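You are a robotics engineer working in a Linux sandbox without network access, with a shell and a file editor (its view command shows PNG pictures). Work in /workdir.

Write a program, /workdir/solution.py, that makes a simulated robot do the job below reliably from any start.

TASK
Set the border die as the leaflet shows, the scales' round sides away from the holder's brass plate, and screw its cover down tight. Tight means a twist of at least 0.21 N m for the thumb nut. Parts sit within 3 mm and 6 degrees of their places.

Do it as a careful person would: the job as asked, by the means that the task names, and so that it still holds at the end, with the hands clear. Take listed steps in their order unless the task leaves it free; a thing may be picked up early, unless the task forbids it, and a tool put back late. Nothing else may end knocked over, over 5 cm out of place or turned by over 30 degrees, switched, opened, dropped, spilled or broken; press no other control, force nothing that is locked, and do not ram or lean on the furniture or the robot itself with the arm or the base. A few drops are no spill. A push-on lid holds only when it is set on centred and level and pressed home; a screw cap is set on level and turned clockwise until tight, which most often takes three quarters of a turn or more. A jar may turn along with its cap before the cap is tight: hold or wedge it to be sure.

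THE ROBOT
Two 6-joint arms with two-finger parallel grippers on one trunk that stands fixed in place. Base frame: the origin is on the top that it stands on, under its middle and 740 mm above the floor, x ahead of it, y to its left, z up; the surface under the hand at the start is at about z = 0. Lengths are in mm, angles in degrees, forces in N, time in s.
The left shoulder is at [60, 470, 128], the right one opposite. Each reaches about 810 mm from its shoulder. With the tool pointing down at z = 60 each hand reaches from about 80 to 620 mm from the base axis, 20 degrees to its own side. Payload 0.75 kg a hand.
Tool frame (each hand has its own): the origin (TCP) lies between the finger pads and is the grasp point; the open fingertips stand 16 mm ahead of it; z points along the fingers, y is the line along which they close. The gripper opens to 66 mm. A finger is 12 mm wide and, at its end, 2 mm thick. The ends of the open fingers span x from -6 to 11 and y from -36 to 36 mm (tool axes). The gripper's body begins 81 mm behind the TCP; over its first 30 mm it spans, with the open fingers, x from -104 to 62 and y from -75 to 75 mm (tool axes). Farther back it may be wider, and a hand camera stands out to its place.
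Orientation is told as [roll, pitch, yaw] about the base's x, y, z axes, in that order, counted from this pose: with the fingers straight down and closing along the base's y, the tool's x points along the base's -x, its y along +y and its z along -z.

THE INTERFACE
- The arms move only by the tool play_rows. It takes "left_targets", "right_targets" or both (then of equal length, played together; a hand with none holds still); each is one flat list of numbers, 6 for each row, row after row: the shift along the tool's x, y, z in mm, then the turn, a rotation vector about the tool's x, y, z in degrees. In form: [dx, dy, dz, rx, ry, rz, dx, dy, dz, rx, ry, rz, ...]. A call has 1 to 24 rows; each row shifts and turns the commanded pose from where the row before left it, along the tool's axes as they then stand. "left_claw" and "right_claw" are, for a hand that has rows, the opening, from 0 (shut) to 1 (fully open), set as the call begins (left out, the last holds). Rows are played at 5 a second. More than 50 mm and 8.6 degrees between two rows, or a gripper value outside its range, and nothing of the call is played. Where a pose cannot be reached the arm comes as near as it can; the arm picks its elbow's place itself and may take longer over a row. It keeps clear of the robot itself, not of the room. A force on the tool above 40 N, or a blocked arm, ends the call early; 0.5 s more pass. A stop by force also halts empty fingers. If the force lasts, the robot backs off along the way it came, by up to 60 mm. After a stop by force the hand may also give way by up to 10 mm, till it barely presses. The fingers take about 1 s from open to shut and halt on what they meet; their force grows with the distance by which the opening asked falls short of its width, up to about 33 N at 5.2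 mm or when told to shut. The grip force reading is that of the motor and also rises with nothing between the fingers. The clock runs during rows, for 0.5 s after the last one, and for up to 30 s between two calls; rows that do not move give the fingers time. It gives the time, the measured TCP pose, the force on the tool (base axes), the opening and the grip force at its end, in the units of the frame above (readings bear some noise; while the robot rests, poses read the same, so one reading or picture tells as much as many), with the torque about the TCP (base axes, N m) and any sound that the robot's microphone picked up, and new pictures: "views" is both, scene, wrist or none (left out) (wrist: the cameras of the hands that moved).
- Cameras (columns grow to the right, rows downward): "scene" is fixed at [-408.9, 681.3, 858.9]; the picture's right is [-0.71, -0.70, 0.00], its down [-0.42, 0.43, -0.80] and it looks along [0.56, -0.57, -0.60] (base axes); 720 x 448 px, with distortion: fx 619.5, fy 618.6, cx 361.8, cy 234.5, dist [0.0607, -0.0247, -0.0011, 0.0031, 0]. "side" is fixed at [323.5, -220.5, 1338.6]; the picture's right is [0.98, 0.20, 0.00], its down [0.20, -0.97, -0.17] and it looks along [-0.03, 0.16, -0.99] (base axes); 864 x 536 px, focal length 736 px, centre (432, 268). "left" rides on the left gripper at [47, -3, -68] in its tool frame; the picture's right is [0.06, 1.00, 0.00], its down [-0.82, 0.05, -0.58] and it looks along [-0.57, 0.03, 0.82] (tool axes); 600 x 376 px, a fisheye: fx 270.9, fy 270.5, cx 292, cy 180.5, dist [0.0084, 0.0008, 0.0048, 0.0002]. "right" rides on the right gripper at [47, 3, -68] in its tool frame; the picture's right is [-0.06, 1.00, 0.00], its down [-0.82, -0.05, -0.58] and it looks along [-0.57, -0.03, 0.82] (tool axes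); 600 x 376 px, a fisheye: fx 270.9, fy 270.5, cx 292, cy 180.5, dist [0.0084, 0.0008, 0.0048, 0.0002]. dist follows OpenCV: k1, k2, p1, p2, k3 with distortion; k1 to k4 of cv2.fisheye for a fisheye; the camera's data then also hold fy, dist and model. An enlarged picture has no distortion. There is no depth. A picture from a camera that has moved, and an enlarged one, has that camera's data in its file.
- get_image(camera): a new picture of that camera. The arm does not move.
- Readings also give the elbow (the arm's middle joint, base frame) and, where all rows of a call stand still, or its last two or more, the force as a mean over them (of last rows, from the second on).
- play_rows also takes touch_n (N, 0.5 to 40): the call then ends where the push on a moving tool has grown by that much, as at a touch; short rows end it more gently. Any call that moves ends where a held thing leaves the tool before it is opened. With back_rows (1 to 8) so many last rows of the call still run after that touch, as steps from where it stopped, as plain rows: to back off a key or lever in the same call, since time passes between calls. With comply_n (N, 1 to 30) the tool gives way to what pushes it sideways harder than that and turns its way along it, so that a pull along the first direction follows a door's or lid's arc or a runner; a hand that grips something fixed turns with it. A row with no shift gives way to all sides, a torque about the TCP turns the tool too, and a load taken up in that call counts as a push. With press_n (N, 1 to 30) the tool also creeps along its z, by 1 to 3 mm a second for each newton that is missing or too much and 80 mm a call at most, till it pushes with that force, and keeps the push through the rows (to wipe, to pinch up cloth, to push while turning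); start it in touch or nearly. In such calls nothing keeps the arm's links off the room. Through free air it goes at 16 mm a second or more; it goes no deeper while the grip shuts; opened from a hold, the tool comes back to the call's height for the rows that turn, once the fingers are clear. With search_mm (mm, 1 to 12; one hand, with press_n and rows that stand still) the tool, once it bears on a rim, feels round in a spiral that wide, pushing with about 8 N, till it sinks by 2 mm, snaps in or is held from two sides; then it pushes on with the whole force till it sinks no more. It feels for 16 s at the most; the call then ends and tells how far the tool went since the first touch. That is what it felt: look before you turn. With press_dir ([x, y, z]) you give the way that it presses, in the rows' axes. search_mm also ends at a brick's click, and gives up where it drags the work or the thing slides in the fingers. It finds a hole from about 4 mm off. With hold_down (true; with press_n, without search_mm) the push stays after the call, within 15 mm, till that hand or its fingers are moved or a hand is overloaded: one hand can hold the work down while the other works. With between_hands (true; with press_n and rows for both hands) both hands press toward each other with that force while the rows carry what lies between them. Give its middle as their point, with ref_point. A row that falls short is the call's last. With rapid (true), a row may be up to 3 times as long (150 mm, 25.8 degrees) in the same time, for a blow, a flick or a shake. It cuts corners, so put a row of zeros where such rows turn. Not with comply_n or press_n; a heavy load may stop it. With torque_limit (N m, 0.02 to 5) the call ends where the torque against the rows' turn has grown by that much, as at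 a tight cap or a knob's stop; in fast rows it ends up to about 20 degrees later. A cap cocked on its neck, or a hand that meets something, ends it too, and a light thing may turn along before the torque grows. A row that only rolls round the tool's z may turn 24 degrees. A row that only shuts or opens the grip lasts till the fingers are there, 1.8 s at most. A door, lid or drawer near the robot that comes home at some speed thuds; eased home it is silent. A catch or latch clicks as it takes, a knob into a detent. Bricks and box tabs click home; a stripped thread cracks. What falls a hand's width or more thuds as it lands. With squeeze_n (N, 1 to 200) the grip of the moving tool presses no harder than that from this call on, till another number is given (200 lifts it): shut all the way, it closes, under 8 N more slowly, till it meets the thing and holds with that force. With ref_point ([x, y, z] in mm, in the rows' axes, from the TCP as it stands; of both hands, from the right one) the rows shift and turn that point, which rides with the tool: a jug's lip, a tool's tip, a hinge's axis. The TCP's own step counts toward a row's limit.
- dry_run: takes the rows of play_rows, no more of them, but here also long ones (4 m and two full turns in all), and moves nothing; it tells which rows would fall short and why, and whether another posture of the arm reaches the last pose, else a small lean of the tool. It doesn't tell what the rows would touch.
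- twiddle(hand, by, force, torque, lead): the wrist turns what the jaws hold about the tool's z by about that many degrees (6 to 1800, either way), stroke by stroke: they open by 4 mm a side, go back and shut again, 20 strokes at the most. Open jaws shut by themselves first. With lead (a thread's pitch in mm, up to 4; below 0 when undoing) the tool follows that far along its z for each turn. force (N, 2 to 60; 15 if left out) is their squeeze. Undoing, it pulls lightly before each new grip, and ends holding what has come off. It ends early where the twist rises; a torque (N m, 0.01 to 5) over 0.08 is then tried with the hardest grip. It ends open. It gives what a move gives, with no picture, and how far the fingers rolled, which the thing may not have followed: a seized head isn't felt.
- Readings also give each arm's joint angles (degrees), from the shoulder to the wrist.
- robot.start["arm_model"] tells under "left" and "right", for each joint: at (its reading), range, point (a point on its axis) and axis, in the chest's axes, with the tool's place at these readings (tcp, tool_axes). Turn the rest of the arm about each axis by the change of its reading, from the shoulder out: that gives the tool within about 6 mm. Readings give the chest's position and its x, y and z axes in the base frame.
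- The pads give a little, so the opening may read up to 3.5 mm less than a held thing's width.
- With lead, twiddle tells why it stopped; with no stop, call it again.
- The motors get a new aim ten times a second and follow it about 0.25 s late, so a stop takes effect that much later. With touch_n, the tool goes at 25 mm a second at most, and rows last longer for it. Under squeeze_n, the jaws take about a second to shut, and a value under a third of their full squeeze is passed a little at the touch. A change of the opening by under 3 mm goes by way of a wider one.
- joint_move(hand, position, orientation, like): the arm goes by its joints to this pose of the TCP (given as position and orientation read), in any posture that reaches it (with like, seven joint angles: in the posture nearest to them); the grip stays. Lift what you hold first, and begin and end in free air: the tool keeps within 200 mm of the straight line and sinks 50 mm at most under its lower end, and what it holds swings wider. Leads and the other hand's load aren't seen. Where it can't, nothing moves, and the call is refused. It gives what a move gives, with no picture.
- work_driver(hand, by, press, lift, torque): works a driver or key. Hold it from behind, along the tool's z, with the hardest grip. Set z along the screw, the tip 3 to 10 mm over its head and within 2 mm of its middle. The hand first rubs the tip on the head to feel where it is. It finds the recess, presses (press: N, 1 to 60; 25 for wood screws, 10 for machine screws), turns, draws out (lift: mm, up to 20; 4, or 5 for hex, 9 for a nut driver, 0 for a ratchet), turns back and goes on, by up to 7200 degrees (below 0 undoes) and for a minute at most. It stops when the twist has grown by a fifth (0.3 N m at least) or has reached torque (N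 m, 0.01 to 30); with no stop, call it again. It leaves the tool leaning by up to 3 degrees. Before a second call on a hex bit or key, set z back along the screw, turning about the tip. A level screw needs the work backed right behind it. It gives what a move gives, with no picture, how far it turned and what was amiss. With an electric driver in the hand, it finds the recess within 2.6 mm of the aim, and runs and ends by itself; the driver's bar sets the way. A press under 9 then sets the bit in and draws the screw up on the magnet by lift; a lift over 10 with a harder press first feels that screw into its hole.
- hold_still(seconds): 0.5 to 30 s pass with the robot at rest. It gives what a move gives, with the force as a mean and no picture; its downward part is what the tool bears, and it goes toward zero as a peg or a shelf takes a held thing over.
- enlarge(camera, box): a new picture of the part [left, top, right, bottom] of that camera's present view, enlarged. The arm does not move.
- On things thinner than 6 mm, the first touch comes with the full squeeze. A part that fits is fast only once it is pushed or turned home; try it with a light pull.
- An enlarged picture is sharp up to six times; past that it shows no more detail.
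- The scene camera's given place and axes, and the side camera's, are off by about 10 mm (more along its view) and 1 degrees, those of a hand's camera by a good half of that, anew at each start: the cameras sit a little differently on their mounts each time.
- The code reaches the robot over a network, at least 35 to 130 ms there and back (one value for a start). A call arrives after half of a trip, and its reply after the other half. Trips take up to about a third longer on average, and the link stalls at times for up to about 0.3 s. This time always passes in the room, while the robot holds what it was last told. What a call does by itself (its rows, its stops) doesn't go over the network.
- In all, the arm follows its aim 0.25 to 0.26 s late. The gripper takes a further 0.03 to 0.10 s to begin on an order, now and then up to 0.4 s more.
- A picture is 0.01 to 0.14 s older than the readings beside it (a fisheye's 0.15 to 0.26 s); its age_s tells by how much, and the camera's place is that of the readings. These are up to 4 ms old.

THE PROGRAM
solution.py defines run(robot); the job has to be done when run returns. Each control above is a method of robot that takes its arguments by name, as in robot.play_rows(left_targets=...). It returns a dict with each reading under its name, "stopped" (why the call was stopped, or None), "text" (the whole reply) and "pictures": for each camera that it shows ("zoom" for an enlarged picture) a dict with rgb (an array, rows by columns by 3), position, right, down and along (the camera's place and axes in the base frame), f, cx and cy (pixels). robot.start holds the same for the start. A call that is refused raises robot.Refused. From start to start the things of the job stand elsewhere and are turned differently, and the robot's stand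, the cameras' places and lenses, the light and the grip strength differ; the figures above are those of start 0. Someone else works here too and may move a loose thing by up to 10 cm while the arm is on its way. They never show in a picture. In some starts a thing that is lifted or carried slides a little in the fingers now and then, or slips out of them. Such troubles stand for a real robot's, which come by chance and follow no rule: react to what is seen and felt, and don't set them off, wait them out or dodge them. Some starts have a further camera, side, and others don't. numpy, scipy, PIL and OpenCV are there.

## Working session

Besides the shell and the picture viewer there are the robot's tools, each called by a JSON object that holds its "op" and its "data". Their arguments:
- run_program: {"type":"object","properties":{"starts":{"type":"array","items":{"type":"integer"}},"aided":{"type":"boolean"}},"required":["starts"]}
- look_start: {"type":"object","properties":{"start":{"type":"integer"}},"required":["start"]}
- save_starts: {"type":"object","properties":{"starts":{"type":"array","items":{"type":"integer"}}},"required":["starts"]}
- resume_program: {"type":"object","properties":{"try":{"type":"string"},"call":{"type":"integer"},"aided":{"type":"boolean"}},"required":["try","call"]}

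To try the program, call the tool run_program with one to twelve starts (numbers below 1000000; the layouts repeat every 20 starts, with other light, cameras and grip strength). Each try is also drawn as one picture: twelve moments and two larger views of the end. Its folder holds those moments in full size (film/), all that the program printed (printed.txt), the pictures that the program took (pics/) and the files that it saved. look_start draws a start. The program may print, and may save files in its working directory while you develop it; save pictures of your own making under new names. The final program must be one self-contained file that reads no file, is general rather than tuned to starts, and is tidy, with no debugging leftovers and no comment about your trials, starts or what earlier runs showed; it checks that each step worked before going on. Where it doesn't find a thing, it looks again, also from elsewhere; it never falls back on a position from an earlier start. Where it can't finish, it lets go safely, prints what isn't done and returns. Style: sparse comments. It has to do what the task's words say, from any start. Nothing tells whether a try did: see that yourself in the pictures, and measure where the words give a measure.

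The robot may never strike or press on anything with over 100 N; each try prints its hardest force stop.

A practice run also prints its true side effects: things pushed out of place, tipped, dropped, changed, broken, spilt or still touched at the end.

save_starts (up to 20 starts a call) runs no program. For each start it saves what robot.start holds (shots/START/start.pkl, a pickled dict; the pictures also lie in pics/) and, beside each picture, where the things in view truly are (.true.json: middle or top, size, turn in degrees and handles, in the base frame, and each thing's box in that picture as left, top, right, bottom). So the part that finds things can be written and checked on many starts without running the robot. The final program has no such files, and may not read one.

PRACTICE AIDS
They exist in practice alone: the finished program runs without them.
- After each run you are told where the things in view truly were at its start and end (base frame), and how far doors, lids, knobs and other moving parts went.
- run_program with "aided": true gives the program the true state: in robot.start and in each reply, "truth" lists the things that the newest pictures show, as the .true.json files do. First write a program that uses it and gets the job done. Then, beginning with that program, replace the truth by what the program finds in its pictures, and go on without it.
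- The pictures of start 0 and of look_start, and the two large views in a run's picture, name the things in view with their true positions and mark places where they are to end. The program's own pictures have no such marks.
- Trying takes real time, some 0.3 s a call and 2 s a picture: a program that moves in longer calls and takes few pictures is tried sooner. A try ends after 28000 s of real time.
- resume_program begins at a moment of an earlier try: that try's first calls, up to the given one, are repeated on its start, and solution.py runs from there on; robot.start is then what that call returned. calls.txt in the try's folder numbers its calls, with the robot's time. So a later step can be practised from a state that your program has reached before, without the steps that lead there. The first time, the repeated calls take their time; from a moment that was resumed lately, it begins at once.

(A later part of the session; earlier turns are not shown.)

View /workdir/shots/0/pics/000_scene.png

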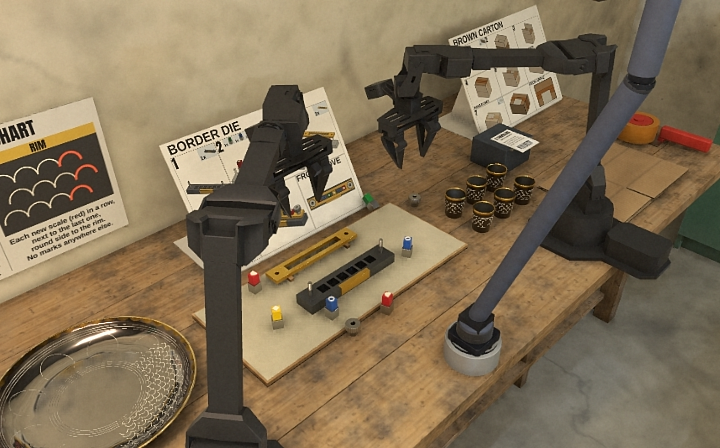

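```bash
cd /workdir; mkdir -p v; cat > tools.py <<'E'
import pickle, json, glob, numpy as np, cv2
def load(s): return pickle.load(open(f'/workdir/shots/{s}/start.pkl','rb'))
def truth(s):
    out=[]
    for f in sorted(glob.glob(f'/workdir/shots/{s}/pics/*.true.json')):
        for t in json.load(open(f))['things']:
            if not any(o['name']==t['name'] and o['centre']==t['centre'] for o in out): out.append(t)
    return out
def save(name,rgb): cv2.imwrite('/workdir/v/'+name, np.ascontiguousarray(rgb[...,::-1]) if rgb.ndim==3 else rgb)
def tile(ims,n):
    h=max(i.shape[0] for i in ims); w=max(i.shape[1] for i in ims)
    rows=(len(ims)+n-1)//n
    o=np.zeros((rows*h,n*w,3),np.uint8)
    for k,i in enumerate(ims):
        if i.ndim==2: i=np.dstack([i]*3)
        o[k//n*h:k//n*h+i.shape[0],k%n*w:k%n*w+i.shape[1]]=i
    return o
E
python3 -c "
from tools import *
for s in range(20):
    st=load(s)
    print('---',s,list(st['pictures']),st['pictures']['scene']['position'],st['left_position'],st['right_position'],st['arm_model']['left']['point'][1],st['arm_model']['right']['point'][1])
    for t in sorted(truth(s),key=lambda t:t['name']):
        if any(k in t['name'] for k in ['die','nut','cover','board']): print('   ',t['name'],t['centre'],t['size'],t['yaw'],t['tilt'],t['foot_top_z'], {k:v for k,v in t.items() if k not in ['name','centre','size','yaw','tilt','foot_top_z','box']} or '')
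"
```

```text
--- 0 ['scene', 'right', 'left', 'side'] [-408.9  681.3  858.9] [336.8, 104.5, 225.6] [310.1, -167.5, 226.7] [60.0, 470.0, 0.0] [60.0, -470.0, 0.0]
    blue ring die [269.0, -124.0, 35.0] [20.0, 20.0, 46.0] 119.0 0 [12.0, 58.0] 
    blue ring die [243.0, 120.0, 35.0] [20.0, 20.0, 46.0] 4.0 0 [12.0, 58.0] 
    border die leaflet [576.0, 2.0, 133.0] [420.0, 193.0, 265.0] -92.0 0 [0.0, 265.0] 
    cream work board [320.0, 30.0, 10.0] [560.0, 240.0, 20.0] -90.0 0 [0.0, 20.0] 
    die holder [294.0, 30.0, 42.0] [232.0, 50.0, 59.0] -90.0 0 [12.0, 71.0] 
    green star die [462.0, -205.0, 20.0] [20.0, 20.0, 46.0] -91.0 60 [0.0, 40.0] 
    red scale die [186.0, 26.0, 23.0] [20.0, 20.0, 46.0] -72.0 0 [0.0, 46.0] 
    red scale die [407.0, 181.0, 35.0] [20.0, 20.0, 46.0] 7.0 0 [12.0, 58.0] 
    slotted cover [402.0, 30.0, 25.0] [228.0, 38.0, 9.0] -90.0 0 [20.0, 29.0] 
    thumb nut [190.0, 115.0, 13.0] [30.0, 30.0, 26.0] 112.0 0 [0.0, 26.0] 
    thumb nut [398.0, -293.0, 13.0] [30.0, 30.0, 26.0] -54.0 0 [0.0, 26.0] 
    yellow diamond die [296.0, 211.0, 35.0] [20.0, 20.0, 46.0] 150.0 0 [12.0, 58.0] 
--- 1 ['scene', 'right', 'left', 'side'] [ -52.2 -385.5  801. ] [345.7, 71.3, 224.8] [351.4, -225.2, 227.2] [60.0, 470.0, 0.0] [60.0, -470.0, 0.0]
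    blue ring die [235.0, 105.0, 35.0] [20.0, 20.0, 46.0] -129.0 0 [12.0, 58.0] 
    blue ring die [167.0, -68.0, 10.0] [20.0, 20.0, 46.0] -91.0 90 [0.0, 20.0] 
    border die leaflet [589.0, -4.0, 133.0] [420.0, 193.0, 265.0] -95.0 0 [0.0, 265.0] 
    cream work board [320.0, 30.0, 10.0] [560.0, 240.0, 20.0] -90.0 0 [0.0, 20.0] 
    die holder [294.0, 30.0, 42.0] [232.0, 50.0, 59.0] -90.0 0 [12.0, 71.0] 
    green star die [462.0, -138.0, 17.0] [20.0, 20.0, 46.0] -4.0 72 [0.0, 33.0] 
    red scale die [409.0, -186.0, 35.0] [20.0, 20.0, 46.0] -35.0 0 [12.0, 58.0] 
    red scale die [317.0, 274.0, 35.0] [20.0, 20.0, 46.0] 48.0 0 [12.0, 58.0] 
    slotted cover [402.0, 30.0, 25.0] [228.0, 38.0, 9.0] -90.0 0 [20.0, 29.0] 
    thumb nut [416.0, 234.0, 25.0] [30.0, 30.0, 26.0] -164.0 0 [12.0, 38.0] 
    thumb nut [230.0, -88.0, 25.0] [30.0, 30.0, 26.0] 70.0 0 [12.0, 38.0] 
    yellow diamond die [356.0, -45.0, 35.0] [20.0, 20.0, 46.0] -68.0 0 [12.0, 58.0] 
--- 2 ['scene', 'right', 'left', 'side'] [-325.   796.1 1035.6] [394.5, 468.5, 202.2] [281.4, -310.6, 355.4] [60.0, 470.0, 0.0] [60.0, -470.0, 0.0]
    blue ring die [156.0, -149.0, 10.0] [20.0, 20.0, 46.0] -108.0 90 [0.0, 20.0] 
    blue ring die [295.0, -290.0, 35.0] [20.0, 20.0, 46.0] -44.0 0 [12.0, 58.0] 
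    cream work board [320.0, -70.0, 10.0] [560.0, 240.0, 20.0] -90.0 0 [0.0, 20.0] 
    die holder [294.0, -70.0, 42.0] [232.0, 50.0, 59.0] -90.0 0 [12.0, 71.0] 
    green star die [314.0, -374.0, 23.0] [20.0, 20.0, 46.0] -146.0 0 [0.0, 46.0] 
    red scale die [183.0, 46.0, 23.0] [20.0, 20.0, 46.0] -75.0 0 [0.0, 46.0] 
    red scale die [439.0, 107.0, 35.0] [20.0, 20.0, 46.0] 71.0 0 [12.0, 58.0] 
    slotted cover [402.0, -70.0, 25.0] [228.0, 38.0, 9.0] -90.0 0 [20.0, 29.0] 
    thumb nut [323.0, 104.0, 25.0] [30.0, 30.0, 26.0] 125.0 0 [12.0, 38.0] 
    thumb nut [186.0, -296.0, 14.0] [30.0, 30.0, 26.0] 7.0 71 [-5.0, 32.0] 
    yellow diamond die [214.0, 126.0, 35.0] [20.0, 20.0, 46.0] 70.0 0 [12.0, 58.0] 
--- 3 ['scene', 'right', 'left', 'side'] [-150.9 -540.5  680.1] [344.4, 75.7, 225.3] [332.1, -253.6, 227.7] [60.0, 470.0, 0.0] [60.0, -470.0, 0.0]
    blue ring die [314.0, 256.0, 35.0] [20.0, 20.0, 46.0] 58.0 0 [12.0, 58.0] 
    blue ring die [149.0, -57.0, 10.0] [20.0, 20.0, 46.0] 12.0 90 [0.0, 20.0] 
    border die leaflet [576.0, -49.0, 133.0] [420.0, 193.0, 265.0] -88.0 0 [0.0, 265.0] 
    cream work board [320.0, 30.0, 10.0] [560.0, 240.0, 20.0] -90.0 0 [0.0, 20.0] 
    die holder [294.0, 30.0, 42.0] [232.0, 50.0, 59.0] -90.0 0 [12.0, 71.0] 
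    green star die [172.0, -134.0, 23.0] [20.0, 20.0, 46.0] 166.0 0 [0.0, 46.0] 
    red scale die [240.0, 91.0, 35.0] [20.0, 20.0, 46.0] 53.0 0 [12.0, 58.0] 
    red scale die [412.0, 194.0, 35.0] [20.0, 20.0, 46.0] -12.0 0 [12.0, 58.0] 
    slotted cover [402.0, 30.0, 25.0] [228.0, 38.0, 9.0] -90.0 0 [20.0, 29.0] 
    thumb nut [182.0, 228.0, 13.0] [30.0, 30.0, 26.0] -168.0 0 [0.0, 26.0] 
    thumb nut [247.0, -238.0, 25.0] [30.0, 30.0, 26.0] 123.0 0 [12.0, 38.0] 
    yellow diamond die [240.0, -6.0, 35.0] [20.0, 20.0, 46.0] 19.0 0 [12.0, 58.0] 
--- 4 ['scene', 'right', 'left', 'side'] [-200.3 -492.6  816.9] [345.3, 70.9, 225.1] [401.2, -381.1, 253.0] [60.0, 470.0, 0.0] [60.0, -470.0, 0.0]
    blue ring die [351.0, 136.0, 35.0] [20.0, 20.0, 46.0] -7.0 0 [12.0, 58.0] 
    blue ring die [328.0, -188.0, 35.0] [20.0, 20.0, 46.0] 164.0 0 [12.0, 58.0] 
    border die leaflet [575.0, 73.0, 133.0] [420.0, 193.0, 265.0] -93.0 0 [0.0, 265.0] 
    cream work board [320.0, 30.0, 10.0] [560.0, 240.0, 20.0] -90.0 0 [0.0, 20.0] 
    die holder [294.0, 30.0, 42.0] [232.0, 50.0, 59.0] -90.0 0 [12.0, 71.0] 
    green star die [436.0, -185.0, 35.0] [20.0, 20.0, 46.0] 121.0 0 [12.0, 58.0] 
    red scale die [211.0, -77.0, 35.0] [20.0, 20.0, 46.0] 126.0 0 [12.0, 58.0] 
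    red scale die [241.0, 171.0, 35.0] [20.0, 20.0, 46.0] 68.0 0 [12.0, 58.0] 
    slotted cover [402.0, 30.0, 25.0] [228.0, 38.0, 9.0] -90.0 0 [20.0, 29.0] 
    thumb nut [355.0, 210.0, 25.0] [30.0, 30.0, 26.0] -145.0 0 [12.0, 38.0] 
    thumb nut [454.0, -258.0, 13.0] [30.0, 30.0, 26.0] 102.0 0 [0.0, 26.0] 
    yellow diamond die [214.0, 217.0, 35.0] [20.0, 20.0, 46.0] 103.0 0 [12.0, 58.0] 
--- 5 ['scene', 'right', 'left', 'side'] [-178.7 -450.9  768.5] [350.8, 34.9, 224.3] [313.8, -276.8, 322.4] [60.0, 470.0, 0.0] [60.0, -470.0, 0.0]
    blue ring die [156.0, -103.0, 10.0] [20.0, 20.0, 46.0] 0.0 90 [0.0, 20.0] 
    blue ring die [283.0, -280.0, 23.0] [20.0, 20.0, 46.0] -134.0 0 [0.0, 46.0] 
    border die leaflet [572.0, 32.0, 133.0] [420.0, 193.0, 265.0] -95.0 0 [0.0, 265.0] 
    cream work board [320.0, 30.0, 10.0] [560.0, 240.0, 20.0] -90.0 0 [0.0, 20.0] 
    die holder [294.0, 30.0, 42.0] [232.0, 50.0, 59.0] -90.0 0 [12.0, 71.0] 
    green star die [162.0, 11.0, 23.0] [20.0, 20.0, 46.0] 97.0 0 [0.0, 46.0] 
    red scale die [376.0, -266.0, 23.0] [20.0, 20.0, 46.0] 64.0 0 [0.0, 46.0] 
    red scale die [222.0, 110.0, 35.0] [20.0, 20.0, 46.0] -132.0 0 [12.0, 58.0] 
    slotted cover [402.0, 30.0, 25.0] [228.0, 38.0, 9.0] -90.0 0 [20.0, 29.0] 
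    thumb nut [416.0, 252.0, 25.0] [30.0, 30.0, 26.0] 178.0 0 [12.0, 38.0] 
    thumb nut [263.0, -147.0, 25.0] [30.0, 30.0, 26.0] 30.0 0 [12.0, 38.0] 
    yellow diamond die [180.0, 166.0, 23.0] [20.0, 20.0, 46.0] -50.0 0 [0.0, 46.0] 
--- 6 ['scene', 'right', 'left', 'side'] [-200.9 -413.9  702.6] [345.1, 68.8, 224.9] [344.9, -236.1, 257.7] [60.0, 470.0, 0.0] [60.0, -470.0, 0.0]
    blue ring die [353.0, 76.0, 35.0] [20.0, 20.0, 46.0] -176.0 0 [12.0, 58.0] 
    blue ring die [156.0, 94.0, 10.0] [20.0, 20.0, 46.0] 96.0 90 [0.0, 20.0] 
    border die leaflet [578.0, 50.0, 133.0] [420.0, 193.0, 265.0] -91.0 0 [0.0, 265.0] 
    cream work board [320.0, 30.0, 10.0] [560.0, 240.0, 20.0] -90.0 0 [0.0, 20.0] 
    die holder [294.0, 30.0, 42.0] [232.0, 50.0, 59.0] -90.0 0 [12.0, 71.0] 
    green star die [223.0, -62.0, 35.0] [20.0, 20.0, 46.0] 51.0 0 [12.0, 58.0] 
    red scale die [403.0, -180.0, 35.0] [20.0, 20.0, 46.0] -68.0 0 [12.0, 58.0] 
    red scale die [211.0, 181.0, 35.0] [20.0, 20.0, 46.0] 171.0 0 [12.0, 58.0] 
    slotted cover [402.0, 30.0, 25.0] [228.0, 38.0, 9.0] -90.0 0 [20.0, 29.0] 
    thumb nut [351.0, 270.0, 25.0] [30.0, 30.0, 26.0] -56.0 0 [12.0, 38.0] 
    thumb nut [243.0, -226.0, 25.0] [30.0, 30.0, 26.0] 76.0 0 [12.0, 38.0] 
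    yellow diamond die [165.0, 159.0, 23.0] [20.0, 20.0, 46.0] -156.0 0 [0.0, 46.0] 
--- 7 ['scene', 'right', 'left', 'side'] [-153.7 -429.3  782. ] [351.0, 36.1, 224.6] [336.5, -247.2, 258.7] [60.0, 470.0, 0.0] [60.0, -470.0, 0.0]
    blue ring die [176.0, 131.0, 23.0] [20.0, 20.0, 46.0] 84.0 0 [0.0, 46.0] 
    blue ring die [353.0, -201.0, 35.0] [20.0, 20.0, 46.0] -22.0 0 [12.0, 58.0] 
    border die leaflet [577.0, 48.0, 133.0] [420.0, 193.0, 265.0] -94.0 0 [0.0, 265.0] 
    cream work board [320.0, 30.0, 10.0] [560.0, 240.0, 20.0] -90.0 0 [0.0, 20.0] 
    die holder [294.0, 30.0, 42.0] [232.0, 50.0, 59.0] -90.0 0 [12.0, 71.0] 
    green star die [211.0, -206.0, 35.0] [20.0, 20.0, 46.0] -125.0 0 [12.0, 58.0] 
    red scale die [171.0, 29.0, 23.0] [20.0, 20.0, 46.0] -114.0 0 [0.0, 46.0] 
    red scale die [183.0, -17.0, 23.0] [20.0, 20.0, 46.0] -139.0 0 [0.0, 46.0] 
    slotted cover [402.0, 30.0, 25.0] [228.0, 38.0, 9.0] -90.0 0 [20.0, 29.0] 
    thumb nut [168.0, 235.0, 13.0] [30.0, 30.0, 26.0] -51.0 0 [0.0, 26.0] 
    thumb nut [178.0, -105.0, 13.0] [30.0, 30.0, 26.0] 74.0 0 [0.0, 26.0] 
    yellow diamond die [220.0, 235.0, 35.0] [20.0, 20.0, 46.0] -33.0 0 [12.0, 58.0] 
--- 8 ['scene', 'right', 'left', 'side'] [-246.6  371.9  687.3] [283.2, 55.5, 269.6] [410.1, -330.2, 227.6] [60.0, 470.0, 0.0] [60.0, -470.0, 0.0]
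    blue ring die [168.0, 35.0, 23.0] [20.0, 20.0, 46.0] 144.0 0 [0.0, 46.0] 
    blue ring die [240.0, -20.0, 35.0] [20.0, 20.0, 46.0] 31.0 0 [12.0, 58.0] 
    cream work board [320.0, 30.0, 10.0] [560.0, 240.0, 20.0] -90.0 0 [0.0, 20.0] 
    die holder [294.0, 30.0, 42.0] [232.0, 50.0, 59.0] -90.0 0 [12.0, 71.0] 
    green star die [440.0, -265.0, 23.0] [20.0, 20.0, 46.0] -1.0 0 [0.0, 46.0] 
    red scale die [397.0, -304.0, 10.0] [20.0, 20.0, 46.0] 99.0 90 [0.0, 20.0] 
    red scale die [223.0, 81.0, 35.0] [20.0, 20.0, 46.0] 105.0 0 [12.0, 58.0] 
    slotted cover [402.0, 30.0, 25.0] [228.0, 38.0, 9.0] -90.0 0 [20.0, 29.0] 
    thumb nut [247.0, 184.0, 25.0] [30.0, 30.0, 26.0] -136.0 0 [12.0, 38.0] 
    thumb nut [376.0, -146.0, 25.0] [30.0, 30.0, 26.0] -126.0 0 [12.0, 38.0] 
    yellow diamond die [183.0, 87.0, 23.0] [20.0, 20.0, 46.0] 131.0 0 [0.0, 46.0] 
--- 9 ['scene', 'right', 'left', 'side'] [588.1 585.  648.9] [286.9, 16.3, 225.2] [335.1, -250.3, 276.7] [60.0, 470.0, 0.0] [60.0, -470.0, 0.0]
    blue ring die [176.0, 209.0, 23.0] [20.0, 20.0, 46.0] 117.0 0 [0.0, 46.0] 
    blue ring die [464.0, -266.0, 23.0] [20.0, 20.0, 46.0] 51.0 0 [0.0, 46.0] 
    border die leaflet [588.0, -9.0, 133.0] [420.0, 193.0, 265.0] -91.0 0 [0.0, 265.0] 
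    cream work board [320.0, 30.0, 10.0] [560.0, 240.0, 20.0] -90.0 0 [0.0, 20.0] 
    die holder [294.0, 30.0, 42.0] [232.0, 50.0, 59.0] -90.0 0 [12.0, 71.0] 
    green star die [172.0, -93.0, 23.0] [20.0, 20.0, 46.0] -132.0 0 [0.0, 46.0] 
    red scale die [320.0, -232.0, 35.0] [20.0, 20.0, 46.0] 154.0 0 [12.0, 58.0] 
    red scale die [245.0, 29.0, 35.0] [20.0, 20.0, 46.0] 103.0 0 [12.0, 58.0] 
    slotted cover [402.0, 30.0, 25.0] [228.0, 38.0, 9.0] -90.0 0 [20.0, 29.0] 
    thumb nut [364.0, 211.0, 25.0] [30.0, 30.0, 26.0] -172.0 0 [12.0, 38.0] 
    thumb nut [301.0, -152.0, 25.0] [30.0, 30.0, 26.0] -125.0 0 [12.0, 38.0] 
    yellow diamond die [428.0, 236.0, 35.0] [20.0, 20.0, 46.0] 179.0 0 [12.0, 58.0] 
--- 10 ['scene', 'right', 'left', 'side'] [398.5 529.1 755.9] [287.6, 4.9, 224.5] [329.1, -258.1, 286.3] [60.0, 470.0, 0.0] [60.0, -470.0, 0.0]
    blue ring die [296.0, 219.0, 35.0] [20.0, 20.0, 46.0] -45.0 0 [12.0, 58.0] 
    blue ring die [307.0, -163.0, 35.0] [20.0, 20.0, 46.0] -43.0 0 [12.0, 58.0] 
    border die leaflet [569.0, 55.0, 133.0] [420.0, 193.0, 265.0] -93.0 0 [0.0, 265.0] 
    cream work board [320.0, 30.0, 10.0] [560.0, 240.0, 20.0] -90.0 0 [0.0, 20.0] 
    die holder [294.0, 30.0, 42.0] [232.0, 50.0, 59.0] -90.0 0 [12.0, 71.0] 
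    green star die [380.0, -292.0, 10.0] [20.0, 20.0, 46.0] 83.0 90 [0.0, 20.0] 
    red scale die [474.0, -268.0, 23.0] [20.0, 20.0, 46.0] 18.0 0 [0.0, 46.0] 
    red scale die [181.0, 192.0, 23.0] [20.0, 20.0, 46.0] 151.0 0 [0.0, 46.0] 
    slotted cover [402.0, 30.0, 25.0] [228.0, 38.0, 9.0] -90.0 0 [20.0, 29.0] 
    thumb nut [168.0, 244.0, 13.0] [30.0, 30.0, 26.0] 156.0 0 [0.0, 26.0] 
    thumb nut [181.0, -70.0, 13.0] [30.0, 30.0, 26.0] -89.0 0 [0.0, 26.0] 
    yellow diamond die [205.0, 49.0, 35.0] [20.0, 20.0, 46.0] -167.0 0 [12.0, 58.0] 
--- 11 ['scene', 'right', 'left', 'side'] [ -45.4 -443.2  828.6] [286.4, 27.0, 224.5] [407.0, -323.5, 227.3] [60.0, 470.0, 0.0] [60.0, -470.0, 0.0]
    blue ring die [427.0, 272.0, 35.0] [20.0, 20.0, 46.0] -25.0 0 [12.0, 58.0] 
    blue ring die [369.0, -296.0, 23.0] [20.0, 20.0, 46.0] 61.0 0 [0.0, 46.0] 
    cream work board [320.0, 30.0, 10.0] [560.0, 240.0, 20.0] -90.0 0 [0.0, 20.0] 
    die holder [294.0, 30.0, 42.0] [232.0, 50.0, 59.0] -90.0 0 [12.0, 71.0] 
    green star die [470.0, -238.0, 10.0] [20.0, 20.0, 46.0] 171.0 90 [0.0, 20.0] 
    red scale die [243.0, -57.0, 35.0] [20.0, 20.0, 46.0] -20.0 0 [12.0, 58.0] 
    red scale die [209.0, 130.0, 35.0] [20.0, 20.0, 46.0] 2.0 0 [12.0, 58.0] 
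    slotted cover [402.0, 30.0, 25.0] [228.0, 38.0, 9.0] -90.0 0 [20.0, 29.0] 
    thumb nut [156.0, 195.0, 13.0] [30.0, 30.0, 26.0] 146.0 0 [0.0, 26.0] 
    thumb nut [181.0, -35.0, 13.0] [30.0, 30.0, 26.0] 15.0 0 [0.0, 26.0] 
    yellow diamond die [154.0, 138.0, 23.0] [20.0, 20.0, 46.0] -165.0 0 [0.0, 46.0] 
--- 12 ['scene', 'right', 'left', 'side'] [-156.2 -536.4  621.2] [340.1, 91.5, 225.4] [311.5, -279.8, 317.6] [60.0, 470.0, 0.0] [60.0, -470.0, 0.0]
    blue ring die [149.0, 4.0, 10.0] [20.0, 20.0, 46.0] -172.0 90 [0.0, 20.0] 
    blue ring die [387.0, -152.0, 35.0] [20.0, 20.0, 46.0] 124.0 0 [12.0, 58.0] 
    border die leaflet [562.0, -39.0, 133.0] [420.0, 193.0, 265.0] -92.0 0 [0.0, 265.0] 
    cream work board [320.0, 30.0, 10.0] [560.0, 240.0, 20.0] -90.0 0 [0.0, 20.0] 
    die holder [294.0, 30.0, 42.0] [232.0, 50.0, 59.0] -90.0 0 [12.0, 71.0] 
    green star die [244.0, -173.0, 35.0] [20.0, 20.0, 46.0] -29.0 0 [12.0, 58.0] 
    red scale die [169.0, -50.0, 10.0] [20.0, 20.0, 46.0] -180.0 90 [0.0, 20.0] 
    red scale die [150.0, 289.0, 10.0] [20.0, 20.0, 46.0] -85.0 90 [0.0, 20.0] 
    slotted cover [402.0, 30.0, 25.0] [228.0, 38.0, 9.0] -90.0 0 [20.0, 29.0] 
    thumb nut [291.0, 214.0, 25.0] [30.0, 30.0, 26.0] -46.0 0 [12.0, 38.0] 
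    thumb nut [270.0, -119.0, 25.0] [30.0, 30.0, 26.0] 119.0 0 [12.0, 38.0] 
    yellow diamond die [185.0, 233.0, 23.0] [20.0, 20.0, 46.0] -14.0 0 [0.0, 46.0] 
--- 13 ['scene', 'right', 'left', 'side'] [ -40.7 -408.9  842.9] [341.5, 88.9, 225.8] [326.8, -260.6, 261.0] [60.0, 470.0, 0.0] [60.0, -470.0, 0.0]
    blue ring die [436.0, 255.0, 35.0] [20.0, 20.0, 46.0] -109.0 0 [12.0, 58.0] 
    blue ring die [353.0, -31.0, 35.0] [20.0, 20.0, 46.0] 103.0 0 [12.0, 58.0] 
    border die leaflet [584.0, 21.0, 133.0] [420.0, 193.0, 265.0] -87.0 0 [0.0, 265.0] 
    cream work board [320.0, 30.0, 10.0] [560.0, 240.0, 20.0] -90.0 0 [0.0, 20.0] 
    die holder [294.0, 30.0, 42.0] [232.0, 50.0, 59.0] -90.0 0 [12.0, 71.0] 
    green star die [176.0, -142.0, 23.0] [20.0, 20.0, 46.0] -7.0 0 [0.0, 46.0] 
    red scale die [424.0, -237.0, 35.0] [20.0, 20.0, 46.0] 39.0 0 [12.0, 58.0] 
    red scale die [187.0, 33.0, 23.0] [20.0, 20.0, 46.0] 4.0 0 [0.0, 46.0] 
    slotted cover [402.0, 30.0, 25.0] [228.0, 38.0, 9.0] -90.0 0 [20.0, 29.0] 
    thumb nut [338.0, 214.0, 25.0] [30.0, 30.0, 26.0] -11.0 0 [12.0, 38.0] 
    thumb nut [233.0, -60.0, 25.0] [30.0, 30.0, 26.0] 23.0 0 [12.0, 38.0] 
    yellow diamond die [206.0, 244.0, 35.0] [20.0, 20.0, 46.0] -115.0 0 [12.0, 58.0] 
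--- 14 ['scene', 'right', 'left', 'side'] [ 587.5 -571.2  640.4] [339.0, 97.5, 225.4] [316.1, -157.3, 263.9] [60.0, 470.0, 0.0] [60.0, -470.0, 0.0]
    blue ring die [217.0, 191.0, 35.0] [20.0, 20.0, 46.0] -64.0 0 [12.0, 58.0] 
    blue ring die [351.0, 155.0, 35.0] [20.0, 20.0, 46.0] 0.0 0 [12.0, 58.0] 
    border die leaflet [565.0, 30.0, 133.0] [420.0, 193.0, 265.0] -90.0 0 [0.0, 265.0] 
    cream work board [320.0, 30.0, 10.0] [560.0, 240.0, 20.0] -90.0 0 [0.0, 20.0] 
    die holder [294.0, 30.0, 42.0] [232.0, 50.0, 59.0] -90.0 0 [12.0, 71.0] 
    green star die [461.0, -223.0, 23.0] [20.0, 20.0, 46.0] 10.0 0 [0.0, 46.0] 
    red scale die [355.0, 81.0, 35.0] [20.0, 20.0, 46.0] 58.0 0 [12.0, 58.0] 
    red scale die [486.0, 267.0, 10.0] [20.0, 20.0, 46.0] 6.0 90 [0.0, 20.0] 
    slotted cover [402.0, 30.0, 25.0] [228.0, 38.0, 9.0] -90.0 0 [20.0, 29.0] 
    thumb nut [302.0, 178.0, 25.0] [30.0, 30.0, 26.0] 23.0 0 [12.0, 38.0] 
    thumb nut [226.0, -179.0, 25.0] [30.0, 30.0, 26.0] -166.0 0 [12.0, 38.0] 
    yellow diamond die [269.0, 242.0, 35.0] [20.0, 20.0, 46.0] 99.0 0 [12.0, 58.0] 
--- 15 ['scene', 'right', 'left', 'side'] [ -60.  -441.8  835.2] [342.1, 84.7, 225.3] [318.6, -271.1, 272.7] [60.0, 470.0, 0.0] [60.0, -470.0, 0.0]
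    blue ring die [236.0, -127.0, 35.0] [20.0, 20.0, 46.0] -168.0 0 [12.0, 58.0] 
    blue ring die [172.0, -52.0, 23.0] [20.0, 20.0, 46.0] 103.0 0 [0.0, 46.0] 
    border die leaflet [573.0, -42.0, 133.0] [420.0, 193.0, 265.0] -84.0 0 [0.0, 265.0] 
    cream work board [320.0, 30.0, 10.0] [560.0, 240.0, 20.0] -90.0 0 [0.0, 20.0] 
    die holder [294.0, 30.0, 42.0] [232.0, 50.0, 59.0] -90.0 0 [12.0, 71.0] 
    green star die [153.0, -129.0, 23.0] [20.0, 20.0, 46.0] -20.0 0 [0.0, 46.0] 
    red scale die [330.0, -112.0, 35.0] [20.0, 20.0, 46.0] -10.0 0 [12.0, 58.0] 
    red scale die [235.0, 108.0, 35.0] [20.0, 20.0, 46.0] 118.0 0 [12.0, 58.0] 
    slotted cover [402.0, 30.0, 25.0] [228.0, 38.0, 9.0] -90.0 0 [20.0, 29.0] 
    thumb nut [166.0, 222.0, 13.0] [30.0, 30.0, 26.0] -111.0 0 [0.0, 26.0] 
    thumb nut [392.0, -127.0, 25.0] [30.0, 30.0, 26.0] 52.0 0 [12.0, 38.0] 
    yellow diamond die [273.0, 260.0, 35.0] [20.0, 20.0, 46.0] 18.0 0 [12.0, 58.0] 
--- 16 ['scene', 'right', 'left', 'side'] [-295.8  461.9  639.2] [344.1, 75.5, 225.4] [391.8, -293.8, 227.4] [60.0, 470.0, 0.0] [60.0, -470.0, 0.0]
    blue ring die [257.0, -112.0, 35.0] [20.0, 20.0, 46.0] 166.0 0 [12.0, 58.0] 
    blue ring die [240.0, 153.0, 35.0] [20.0, 20.0, 46.0] 133.0 0 [12.0, 58.0] 
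    cream work board [320.0, 30.0, 10.0] [560.0, 240.0, 20.0] -90.0 0 [0.0, 20.0] 
    die holder [294.0, 30.0, 42.0] [232.0, 50.0, 59.0] -90.0 0 [12.0, 71.0] 
    green star die [168.0, -3.0, 23.0] [20.0, 20.0, 46.0] 42.0 0 [0.0, 46.0] 
    red scale die [413.0, -306.0, 23.0] [20.0, 20.0, 46.0] 178.0 0 [0.0, 46.0] 
    red scale die [410.0, 228.0, 35.0] [20.0, 20.0, 46.0] -164.0 0 [12.0, 58.0] 
    slotted cover [402.0, 30.0, 25.0] [228.0, 38.0, 9.0] -90.0 0 [20.0, 29.0] 
    thumb nut [339.0, 174.0, 25.0] [30.0, 30.0, 26.0] 3.0 0 [12.0, 38.0] 
    thumb nut [228.0, -186.0, 25.0] [30.0, 30.0, 26.0] -23.0 0 [12.0, 38.0] 
    yellow diamond die [202.0, 202.0, 35.0] [20.0, 20.0, 46.0] 171.0 0 [12.0, 58.0] 
--- 17 ['scene', 'right', 'left', 'side'] [-103.3  608.2  835.9] [395.3, 471.6, 258.0] [364.6, -436.4, 265.2] [60.0, 470.0, 0.0] [60.0, -470.0, 0.0]
    blue ring die [241.0, 43.0, 35.0] [20.0, 20.0, 46.0] -38.0 0 [12.0, 58.0] 
    blue ring die [189.0, -51.0, 23.0] [20.0, 20.0, 46.0] 0.0 0 [0.0, 46.0] 
    green star die [445.0, -341.0, 23.0] [20.0, 20.0, 46.0] 123.0 0 [0.0, 46.0] 
    red scale die [181.0, -136.0, 23.0] [20.0, 20.0, 46.0] -87.0 0 [0.0, 46.0] 
    red scale die [350.0, -94.0, 35.0] [20.0, 20.0, 46.0] 97.0 0 [12.0, 58.0] 
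    slotted cover [402.0, -20.0, 25.0] [228.0, 38.0, 9.0] -90.0 0 [20.0, 29.0] 
    thumb nut [337.0, 196.0, 25.0] [30.0, 30.0, 26.0] -39.0 0 [12.0, 38.0] 
    thumb nut [424.0, -206.0, 25.0] [30.0, 30.0, 26.0] -26.0 0 [12.0, 38.0] 
    yellow diamond die [230.0, 2.0, 35.0] [20.0, 20.0, 46.0] 174.0 0 [12.0, 58.0] 
--- 18 ['scene', 'right', 'left', 'side'] [-190.6  539.6  735.9] [329.7, 126.2, 226.3] [327.1, -129.9, 226.0] [60.0, 470.0, 0.0] [60.0, -470.0, 0.0]
    blue ring die [185.0, 189.0, 23.0] [20.0, 20.0, 46.0] -134.0 0 [0.0, 46.0] 
    blue ring die [360.0, -54.0, 35.0] [20.0, 20.0, 46.0] -88.0 0 [12.0, 58.0] 
    border die leaflet [576.0, 47.0, 133.0] [420.0, 193.0, 265.0] -86.0 0 [0.0, 265.0] 
    cream work board [320.0, 30.0, 10.0] [560.0, 240.0, 20.0] -90.0 0 [0.0, 20.0] 
    die holder [294.0, 30.0, 42.0] [232.0, 50.0, 59.0] -90.0 0 [12.0, 71.0] 
    green star die [240.0, 5.0, 35.0] [20.0, 20.0, 46.0] -123.0 0 [12.0, 58.0] 
    red scale die [153.0, 78.0, 23.0] [20.0, 20.0, 46.0] -30.0 0 [0.0, 46.0] 
    red scale die [421.0, 178.0, 35.0] [20.0, 20.0, 46.0] -48.0 0 [12.0, 58.0] 
    slotted cover [402.0, 30.0, 25.0] [228.0, 38.0, 9.0] -90.0 0 [20.0, 29.0] 
    thumb nut [182.0, 271.0, 13.0] [30.0, 30.0, 26.0] 103.0 0 [0.0, 26.0] 
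    thumb nut [214.0, -91.0, 25.0] [30.0, 30.0, 26.0] 147.0 0 [12.0, 38.0] 
    yellow diamond die [241.0, 54.0, 35.0] [20.0, 20.0, 46.0] 138.0 0 [12.0, 58.0] 
--- 19 ['scene', 'right', 'left', 'side'] [ -96.5 -478.   783.2] [351.7, 35.6, 228.1] [314.8, -276.7, 313.3] [60.0, 470.0, 0.0] [60.0, -470.0, 0.0]
    blue ring die [174.0, 139.0, 23.0] [20.0, 20.0, 46.0] 57.0 0 [0.0, 46.0] 
    blue ring die [449.0, -261.0, 23.0] [20.0, 20.0, 46.0] -161.0 0 [0.0, 46.0] 
    border die leaflet [584.0, 74.0, 133.0] [420.0, 193.0, 265.0] -93.0 0 [0.0, 265.0] 
    cream work board [320.0, 30.0, 10.0] [560.0, 240.0, 20.0] -90.0 0 [0.0, 20.0] 
    die holder [294.0, 30.0, 42.0] [232.0, 50.0, 59.0] -90.0 0 [12.0, 71.0] 
    green star die [223.0, -35.0, 35.0] [20.0, 20.0, 46.0] -112.0 0 [12.0, 58.0] 
    red scale die [225.0, -220.0, 35.0] [20.0, 20.0, 46.0] 42.0 0 [12.0, 58.0] 
    red scale die [229.0, 273.0, 35.0] [20.0, 20.0, 46.0] 24.0 0 [12.0, 58.0] 
    slotted cover [402.0, 30.0, 25.0] [228.0, 38.0, 9.0] -90.0 0 [20.0, 29.0] 
    thumb nut [379.0, 181.0, 25.0] [30.0, 30.0, 26.0] 65.0 0 [12.0, 38.0] 
    thumb nut [316.0, -201.0, 25.0] [30.0, 30.0, 26.0] 62.0 0 [12.0, 38.0] 
    yellow diamond die [297.0, 191.0, 35.0] [20.0, 20.0, 46.0] 55.0 0 [12.0, 58.0] 
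```

```bash
cd /workdir; sleep 1; python3 -c "
from tools import *
for k in range(4):
    save(f'scenes{k}.png',tile([load(s)['pictures']['scene']['rgb'] for s in range(1+k*6,min(20,7+k*6))],2))
"
```

```text
(no output)
```

View /workdir/v/scenes0.png

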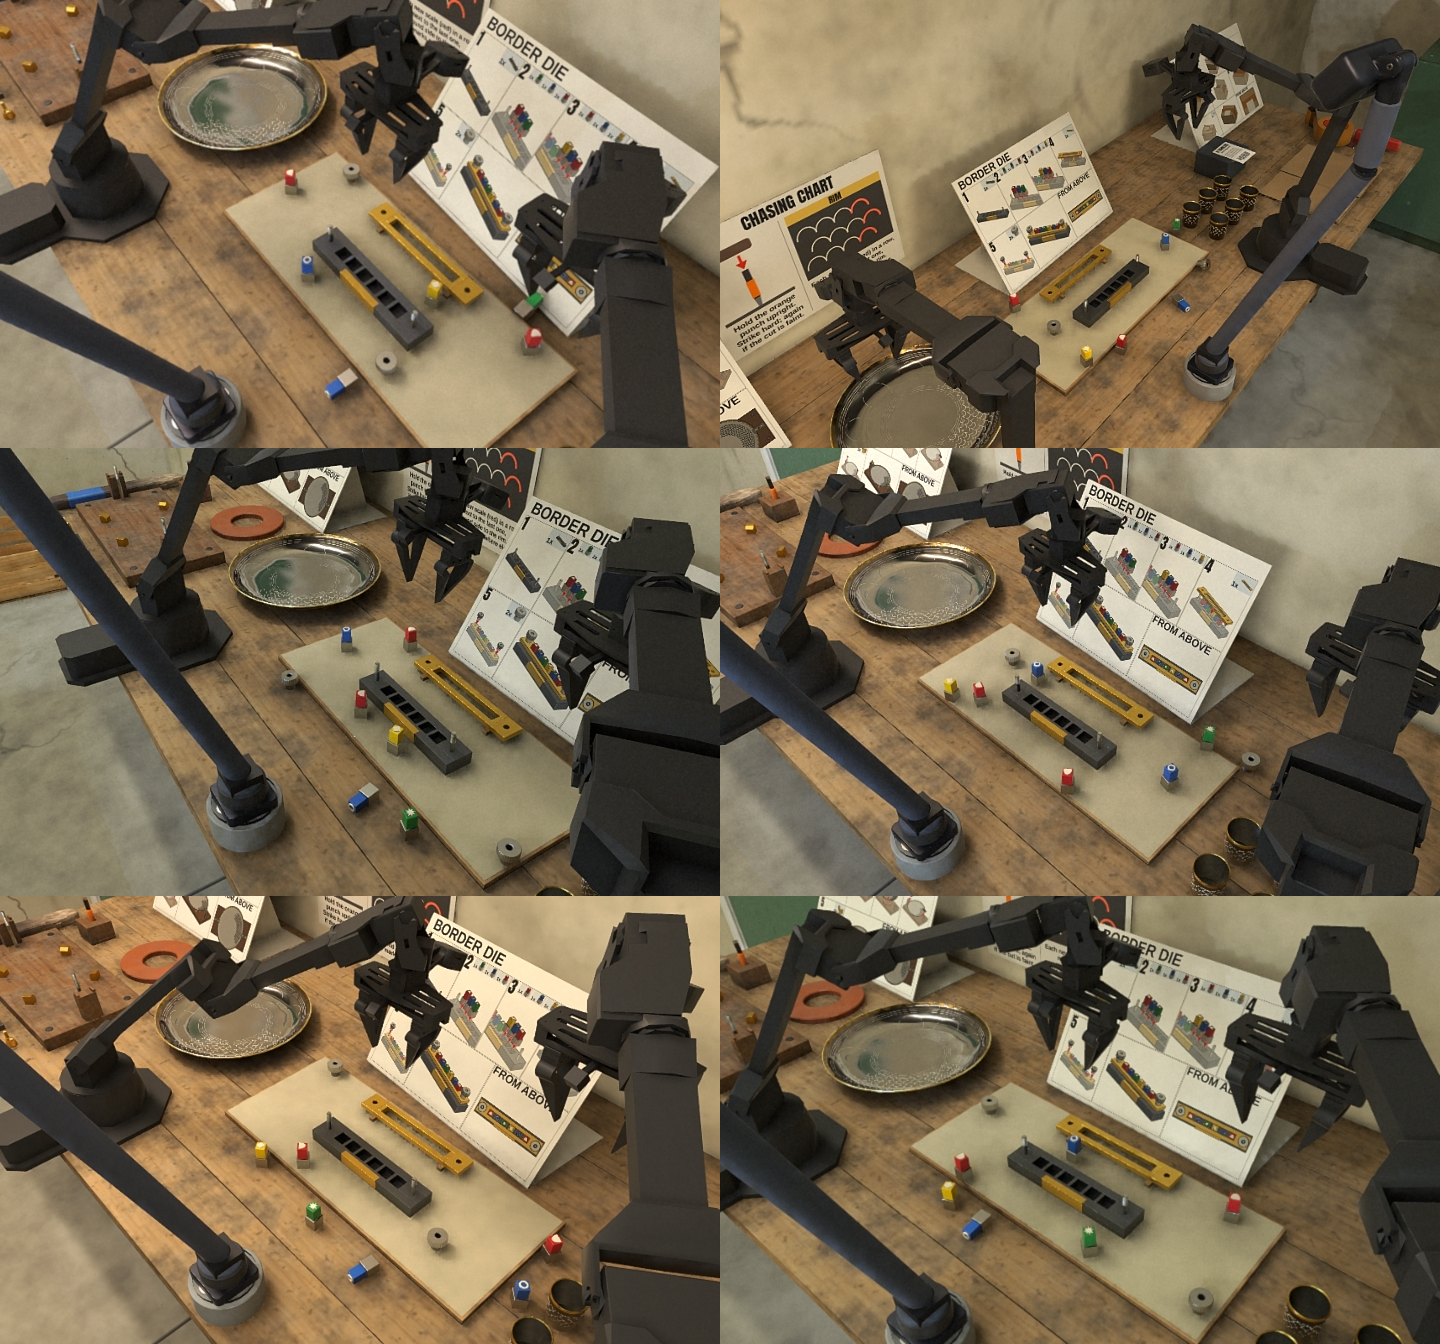

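```bash
cd /workdir; cat > solution.py <<'E'
import numpy as np, pickle, cv2, time, os, sys
from scipy.spatial.transform import Rotation as Ro
R0=np.diag([-1.,1,-1])
def rot(o): return Ro.from_euler('xyz',o,degrees=True).as_matrix()@R0
def proj(p,X):
    d=np.asarray(X,float)-p['position']
    x,y,z=d@p['right'],d@p['down'],d@p['along']
    return np.array([p['cx']+p['f']*x/z,p['cy']+p['f']*y/z])
def run(robot):
    st=robot.start
    print(os.getcwd(), os.cpu_count(), [m for m in dir(robot) if not m.startswith('_')])
    rows={}
    for h,sg in (('left',1),('right',-1)):
        R=rot(st[h+'_orientation']); d=R.T@(np.array([330,sg*430,300])-st[h+'_position'])
        rows[h+'_targets']=list(np.r_[d/14,0,0,0])*14
    r=robot.play_rows(**rows,views='both')
    print(r['text'])
    for cam in ('scene','side'):
        p=st['pictures'][cam]
        for X,w in (([550,20,133],110),([320,30,20],110)):
            c=proj(p,X)
            w=w*1200/np.linalg.norm(p['position']-X)*p['f']/620
            z=robot.enlarge(camera=cam,box=[int(c[0]-w),int(c[1]-w*.8),int(c[0]+w),int(c[1]+w*.8)])
            print(z['text'],{k:(v if k!='rgb' else v.shape) for k,v in z['pictures']['zoom'].items()})
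E
```

```text
(no output)
```

{"op": "run_program", "data": {"starts": [0,4], "aided": true}}

```text
start 0: the program ran to its end; ended at 4 s after 5 calls; force stops 0; side effects: none; picture: runs/002_start0/film.png
truly, at the start (base frame, mm): red scale die middle [186.0, 26.0, 23.0], turned -72.0 degrees; blue ring die middle [269.0, -124.0, 35.0], turned 119.0 degrees; green star die middle [462.0, -205.0, 20.0], turned -91.0 degrees; yellow diamond die middle [296.0, 211.0, 35.0], turned 150.0 degrees; blue ring die middle [243.0, 120.0, 35.0], turned 4.0 degrees; red scale die middle [407.0, 181.0, 35.0], turned 7.0 degrees; slotted cover middle [402.0, 30.0, 25.0], turned -90.0 degrees; thumb nut middle [190.0, 115.0, 13.0], turned 112.0 degrees; thumb nut middle [398.0, -293.0, 13.0], turned -54.0 degrees; die holder middle [294.0, 30.0, 42.0], turned -90.0 degrees; cream work board middle [320.0, 30.0, 10.0], turned -90.0 degrees; tumbler middle [306.0, -332.0, 29.0], turned -90.0 degrees; tumbler middle [225.0, -332.0, 29.0], turned -90.0 degrees; border die leaflet middle [576.0, 2.0, 133.0], turned -92.0 degrees; tumbler middle [306.0, -413.0, 29.0], turned -90.0 degrees; tumbler middle [225.0, -413.0, 29.0], turned -90.0 degrees
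truly, at the end (base frame, mm): red scale die middle [186.0, 26.0, 23.0], turned -72.0 degrees; blue ring die middle [269.0, -124.0, 35.0], turned 119.0 degrees; green star die middle [462.0, -205.0, 20.0], turned -91.0 degrees; yellow diamond die middle [296.0, 211.0, 35.0], turned 150.0 degrees; blue ring die middle [243.0, 120.0, 35.0], turned 4.0 degrees; red scale die middle [407.0, 181.0, 35.0], turned 7.0 degrees; slotted cover middle [402.0, 30.0, 25.0], turned -90.0 degrees; thumb nut middle [190.0, 115.0, 13.0], turned 112.0 degrees; thumb nut middle [398.0, -293.0, 13.0], turned -54.0 degrees; tumbler middle [306.0, -413.0, 29.0], turned -90.0 degrees; tumbler middle [306.0, -494.0, 29.0], turned -90.0 degrees; tumbler middle [306.0, -332.0, 29.0], turned -90.0 degrees; tumbler middle [225.0, -413.0, 29.0], turned -90.0 degrees; shipping label middle [343.0, -620.0, 75.0], turned -90.0 degrees; tumbler middle [225.0, -494.0, 29.0], turned -90.0 degrees; tumbler middle [225.0, -332.0, 29.0], turned -90.0 degrees
/workdir/runs/002_start0 2 ['Refused', 'start']
t: 3.4
left_position: [330.3, 429.0, 297.5]
left_orientation: [0.2, 0.9, -0.2]
left_force: [2.2, -1.1, 2.2]
left_torque: [-0.04, -0.09, 0.07]
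left_width: 65.9
left_gripper_force: 0.0
left_joint angles: [8.6, -14.3, 0.0, 92.1, 0.0, 103.2, 8.3]
left_elbow: [44.1, 472.1, 433.0]
right_position: [329.6, -428.1, 291.3]
right_orientation: [-0.5, 2.1, 0.3]
right_force: [0.0, 0.2, -4.1]
right_torque: [0.01, -0.05, 0.0]
right_width: 65.9
right_gripper_force: 0.0
right_joint angles: [9.0, -13.9, 0.0, 92.9, -0.2, 103.2, 8.6]
right_elbow: [46.1, -471.9, 434.0]
left joints allow a turn about the tool's z of: [180.0, -160.0]
right joints allow a turn about the tool's z of: [160.0, -180.0]
chest position: [-0.0, 0.1, 128.0]
chest axes: [[1.0, 0.0, 0.0], [0.0, 1.0, 0.0], [0.0, 0.0, 1.0]]
2.93 times; it has an f, cx and cy of its own {'position': array([-408.9,  681.3,  858.9]), 'right': array([-0.7144, -0.6997,  0.    ]), 'down': array([-0.4175,  0.4262, -0.8025]), 'along': array([ 0.5615, -0.5734, -0.5966]), 'f': 1812.1, 'cx': 659.7, 'cy': 360.5, 'age_s': 0.021, 'rgb': (450, 720, 3)}
2.74 times; it has an f, cx and cy of its own {'position': array([-408.9,  681.3,  858.9]), 'right': array([-0.7144, -0.6997,  0.    ]), 'down': array([-0.4175,  0.4262, -0.8025]), 'along': array([ 0.5615, -0.5734, -0.5966]), 'f': 1700.0, 'cx': 447.3, 'cy': 105.7, 'age_s': 0.031, 'rgb': (450, 720, 3)}
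2.67 times; it has an f, cx and cy of its own {'position': array([ 323.5, -220.5, 1338.6]), 'right': array([0.9797, 0.2004, 0.    ]), 'down': array([ 0.1976, -0.966 , -0.1665]), 'along': array([-0.0334,  0.1631, -0.986 ]), 'f': 1963.5, 'cx': -1.3, 'cy': 248.0, 'age_s': 0.018, 'rgb': (536, 864, 3)}
2.87 times; it has an f, cx and cy of its own {'position': array([ 323.5, -220.5, 1338.6]), 'right': array([0.9797, 0.2004, 0.    ]), 'down': array([ 0.1976, -0.966 , -0.1665]), 'along': array([-0.0334,  0.1631, -0.986 ]), 'f': 2110.5, 'cx': 360.3, 'cy': 306.7, 'age_s': 0.038, 'rgb': (536, 864, 3)}

start 4: the program ran to its end; ended at 4 s after 5 calls; force stops 0; side effects: none; picture: runs/002_start4/film.png
truly, at the start (base frame, mm): red scale die middle [211.0, -77.0, 35.0], turned 126.0 degrees; blue ring die middle [351.0, 136.0, 35.0], turned -7.0 degrees; green star die middle [436.0, -185.0, 35.0], turned 121.0 degrees; yellow diamond die middle [214.0, 217.0, 35.0], turned 103.0 degrees; blue ring die middle [328.0, -188.0, 35.0], turned 164.0 degrees; red scale die middle [241.0, 171.0, 35.0], turned 68.0 degrees; slotted cover middle [402.0, 30.0, 25.0], turned -90.0 degrees; thumb nut middle [355.0, 210.0, 25.0], turned -145.0 degrees; thumb nut middle [454.0, -258.0, 13.0], turned 102.0 degrees; die holder middle [294.0, 30.0, 42.0], turned -90.0 degrees; cream work board middle [320.0, 30.0, 10.0], turned -90.0 degrees; tumbler middle [306.0, -413.0, 29.0], turned -90.0 degrees; tumbler middle [306.0, -332.0, 29.0], turned -90.0 degrees; border die leaflet middle [575.0, 73.0, 133.0], turned -93.0 degrees; tumbler middle [306.0, -494.0, 29.0], turned -90.0 degrees; tumbler middle [225.0, -413.0, 29.0], turned -90.0 degrees
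truly, at the end (base frame, mm): red scale die middle [211.0, -77.0, 35.0], turned 126.0 degrees; blue ring die middle [351.0, 136.0, 35.0], turned -7.0 degrees; green star die middle [436.0, -185.0, 35.0], turned 121.0 degrees; yellow diamond die middle [214.0, 217.0, 35.0], turned 103.0 degrees; blue ring die middle [328.0, -188.0, 35.0], turned 164.0 degrees; red scale die middle [241.0, 171.0, 35.0], turned 68.0 degrees; slotted cover middle [402.0, 30.0, 25.0], turned -90.0 degrees; thumb nut middle [355.0, 210.0, 25.0], turned -145.0 degrees; thumb nut middle [454.0, -258.0, 13.0], turned 102.0 degrees; tumbler middle [306.0, -413.0, 29.0], turned -90.0 degrees; tumbler middle [306.0, -494.0, 29.0], turned -90.0 degrees; tumbler middle [306.0, -332.0, 29.0], turned -90.0 degrees; tumbler middle [225.0, -413.0, 29.0], turned -90.0 degrees; shipping label middle [343.0, -620.0, 75.0], turned -90.0 degrees; tumbler middle [225.0, -494.0, 29.0], turned -90.0 degrees; unfinished tray middle [375.0, 525.0, 21.0], turned -150.0 degrees
/workdir/runs/002_start4 2 ['Refused', 'start']
t: 3.4
left_position: [329.7, 429.7, 297.9]
left_orientation: [0.1, 1.0, -0.4]
left_force: [4.3, -0.6, 2.4]
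left_torque: [-0.07, -0.06, 0.08]
left_width: 66.1
left_gripper_force: 0.2
left_joint angles: [8.4, -14.4, 0.0, 92.1, 0.0, 103.4, 8.1]
left_elbow: [43.0, 471.9, 433.0]
right_position: [332.5, -428.7, 299.7]
right_orientation: [-0.2, 0.9, 0.1]
right_force: [4.9, 0.7, 2.4]
right_torque: [0.01, -0.12, -0.09]
right_width: 66.1
right_gripper_force: 0.0
right_joint angles: [8.7, -13.8, 0.0, 91.1, -0.1, 103.7, 8.5]
right_elbow: [45.8, -471.9, 433.9]
left joints allow a turn about the tool's z of: [180.0, -160.0]
right joints allow a turn about the tool's z of: [160.0, -180.0]
chest position: [0.0, 0.0, 128.1]
chest axes: [[1.0, 0.0, 0.0], [0.0, 1.0, 0.0], [0.0, 0.0, 1.0]]
2.44 times; it has an f, cx and cy of its own {'position': array([-200.3, -492.6,  816.9]), 'right': array([ 0.6851, -0.7284,  0.    ]), 'down': array([-0.4947, -0.4653, -0.7341]), 'along': array([ 0.5347,  0.5029, -0.6791]), 'f': 1509.6, 'cx': 173.8, 'cy': 370.5, 'age_s': 0.111, 'rgb': (450, 720, 3)}
2.31 times; it has an f, cx and cy of its own {'position': array([-200.3, -492.6,  816.9]), 'right': array([ 0.6851, -0.7284,  0.    ]), 'down': array([-0.4947, -0.4653, -0.7341]), 'along': array([ 0.5347,  0.5029, -0.6791]), 'f': 1429.9, 'cx': 393.2, 'cy': 114.3, 'age_s': 0.087, 'rgb': (450, 720, 3)}
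2.99 times; it has an f, cx and cy of its own {'position': array([-158.3,   94.9, 1330.8]), 'right': array([-0.2679, -0.9634,  0.    ]), 'down': array([-0.892 ,  0.2481, -0.3778]), 'along': array([ 0.364 , -0.1012, -0.9259]), 'f': 2204.9, 'cx': 622.1, 'cy': 586.9, 'age_s': 0.111, 'rgb': (536, 864, 3)}
2.98 times; it has an f, cx and cy of its own {'position': array([-158.3,   94.9, 1330.8]), 'right': array([-0.2679, -0.9634,  0.    ]), 'down': array([-0.892 ,  0.2481, -0.3778]), 'along': array([ 0.364 , -0.1012, -0.9259]), 'f': 2192.6, 'cx': 536.2, 'cy': 187.6, 'age_s': 0.088, 'rgb': (536, 864, 3)}
```

```bash
cd /workdir; ls -R runs/002_start0 | head -50; cat runs/002_start0/calls.txt
```

```text
runs/002_start0:
calls.txt
film
film.png
pics
printed.txt
solution.py

runs/002_start0/film:
00_0s.png
01_0s.png
02_0s.png
03_3s.png
04_3s.png
05_3s.png
06_3s.png
07_3s.png
08_3s.png
09_4s.png
10_4s.png
11_4s.png

runs/002_start0/pics:
000_left.json
000_left.png
000_right.json
000_right.png
000_scene.json
000_scene.png
000_side.json
000_side.png
001_left.json
001_left.png
001_right.json
001_right.png
001_scene.json
001_scene.png
002_zoom.json
002_zoom.png
003_zoom.json
003_zoom.png
004_zoom.json
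004_zoom.png
005_zoom.json
005_zoom.png
1 3.4 s play_rows
2 3.5 s enlarge
3 3.6 s enlarge
4 3.7 s enlarge
5 3.9 s enlarge
```

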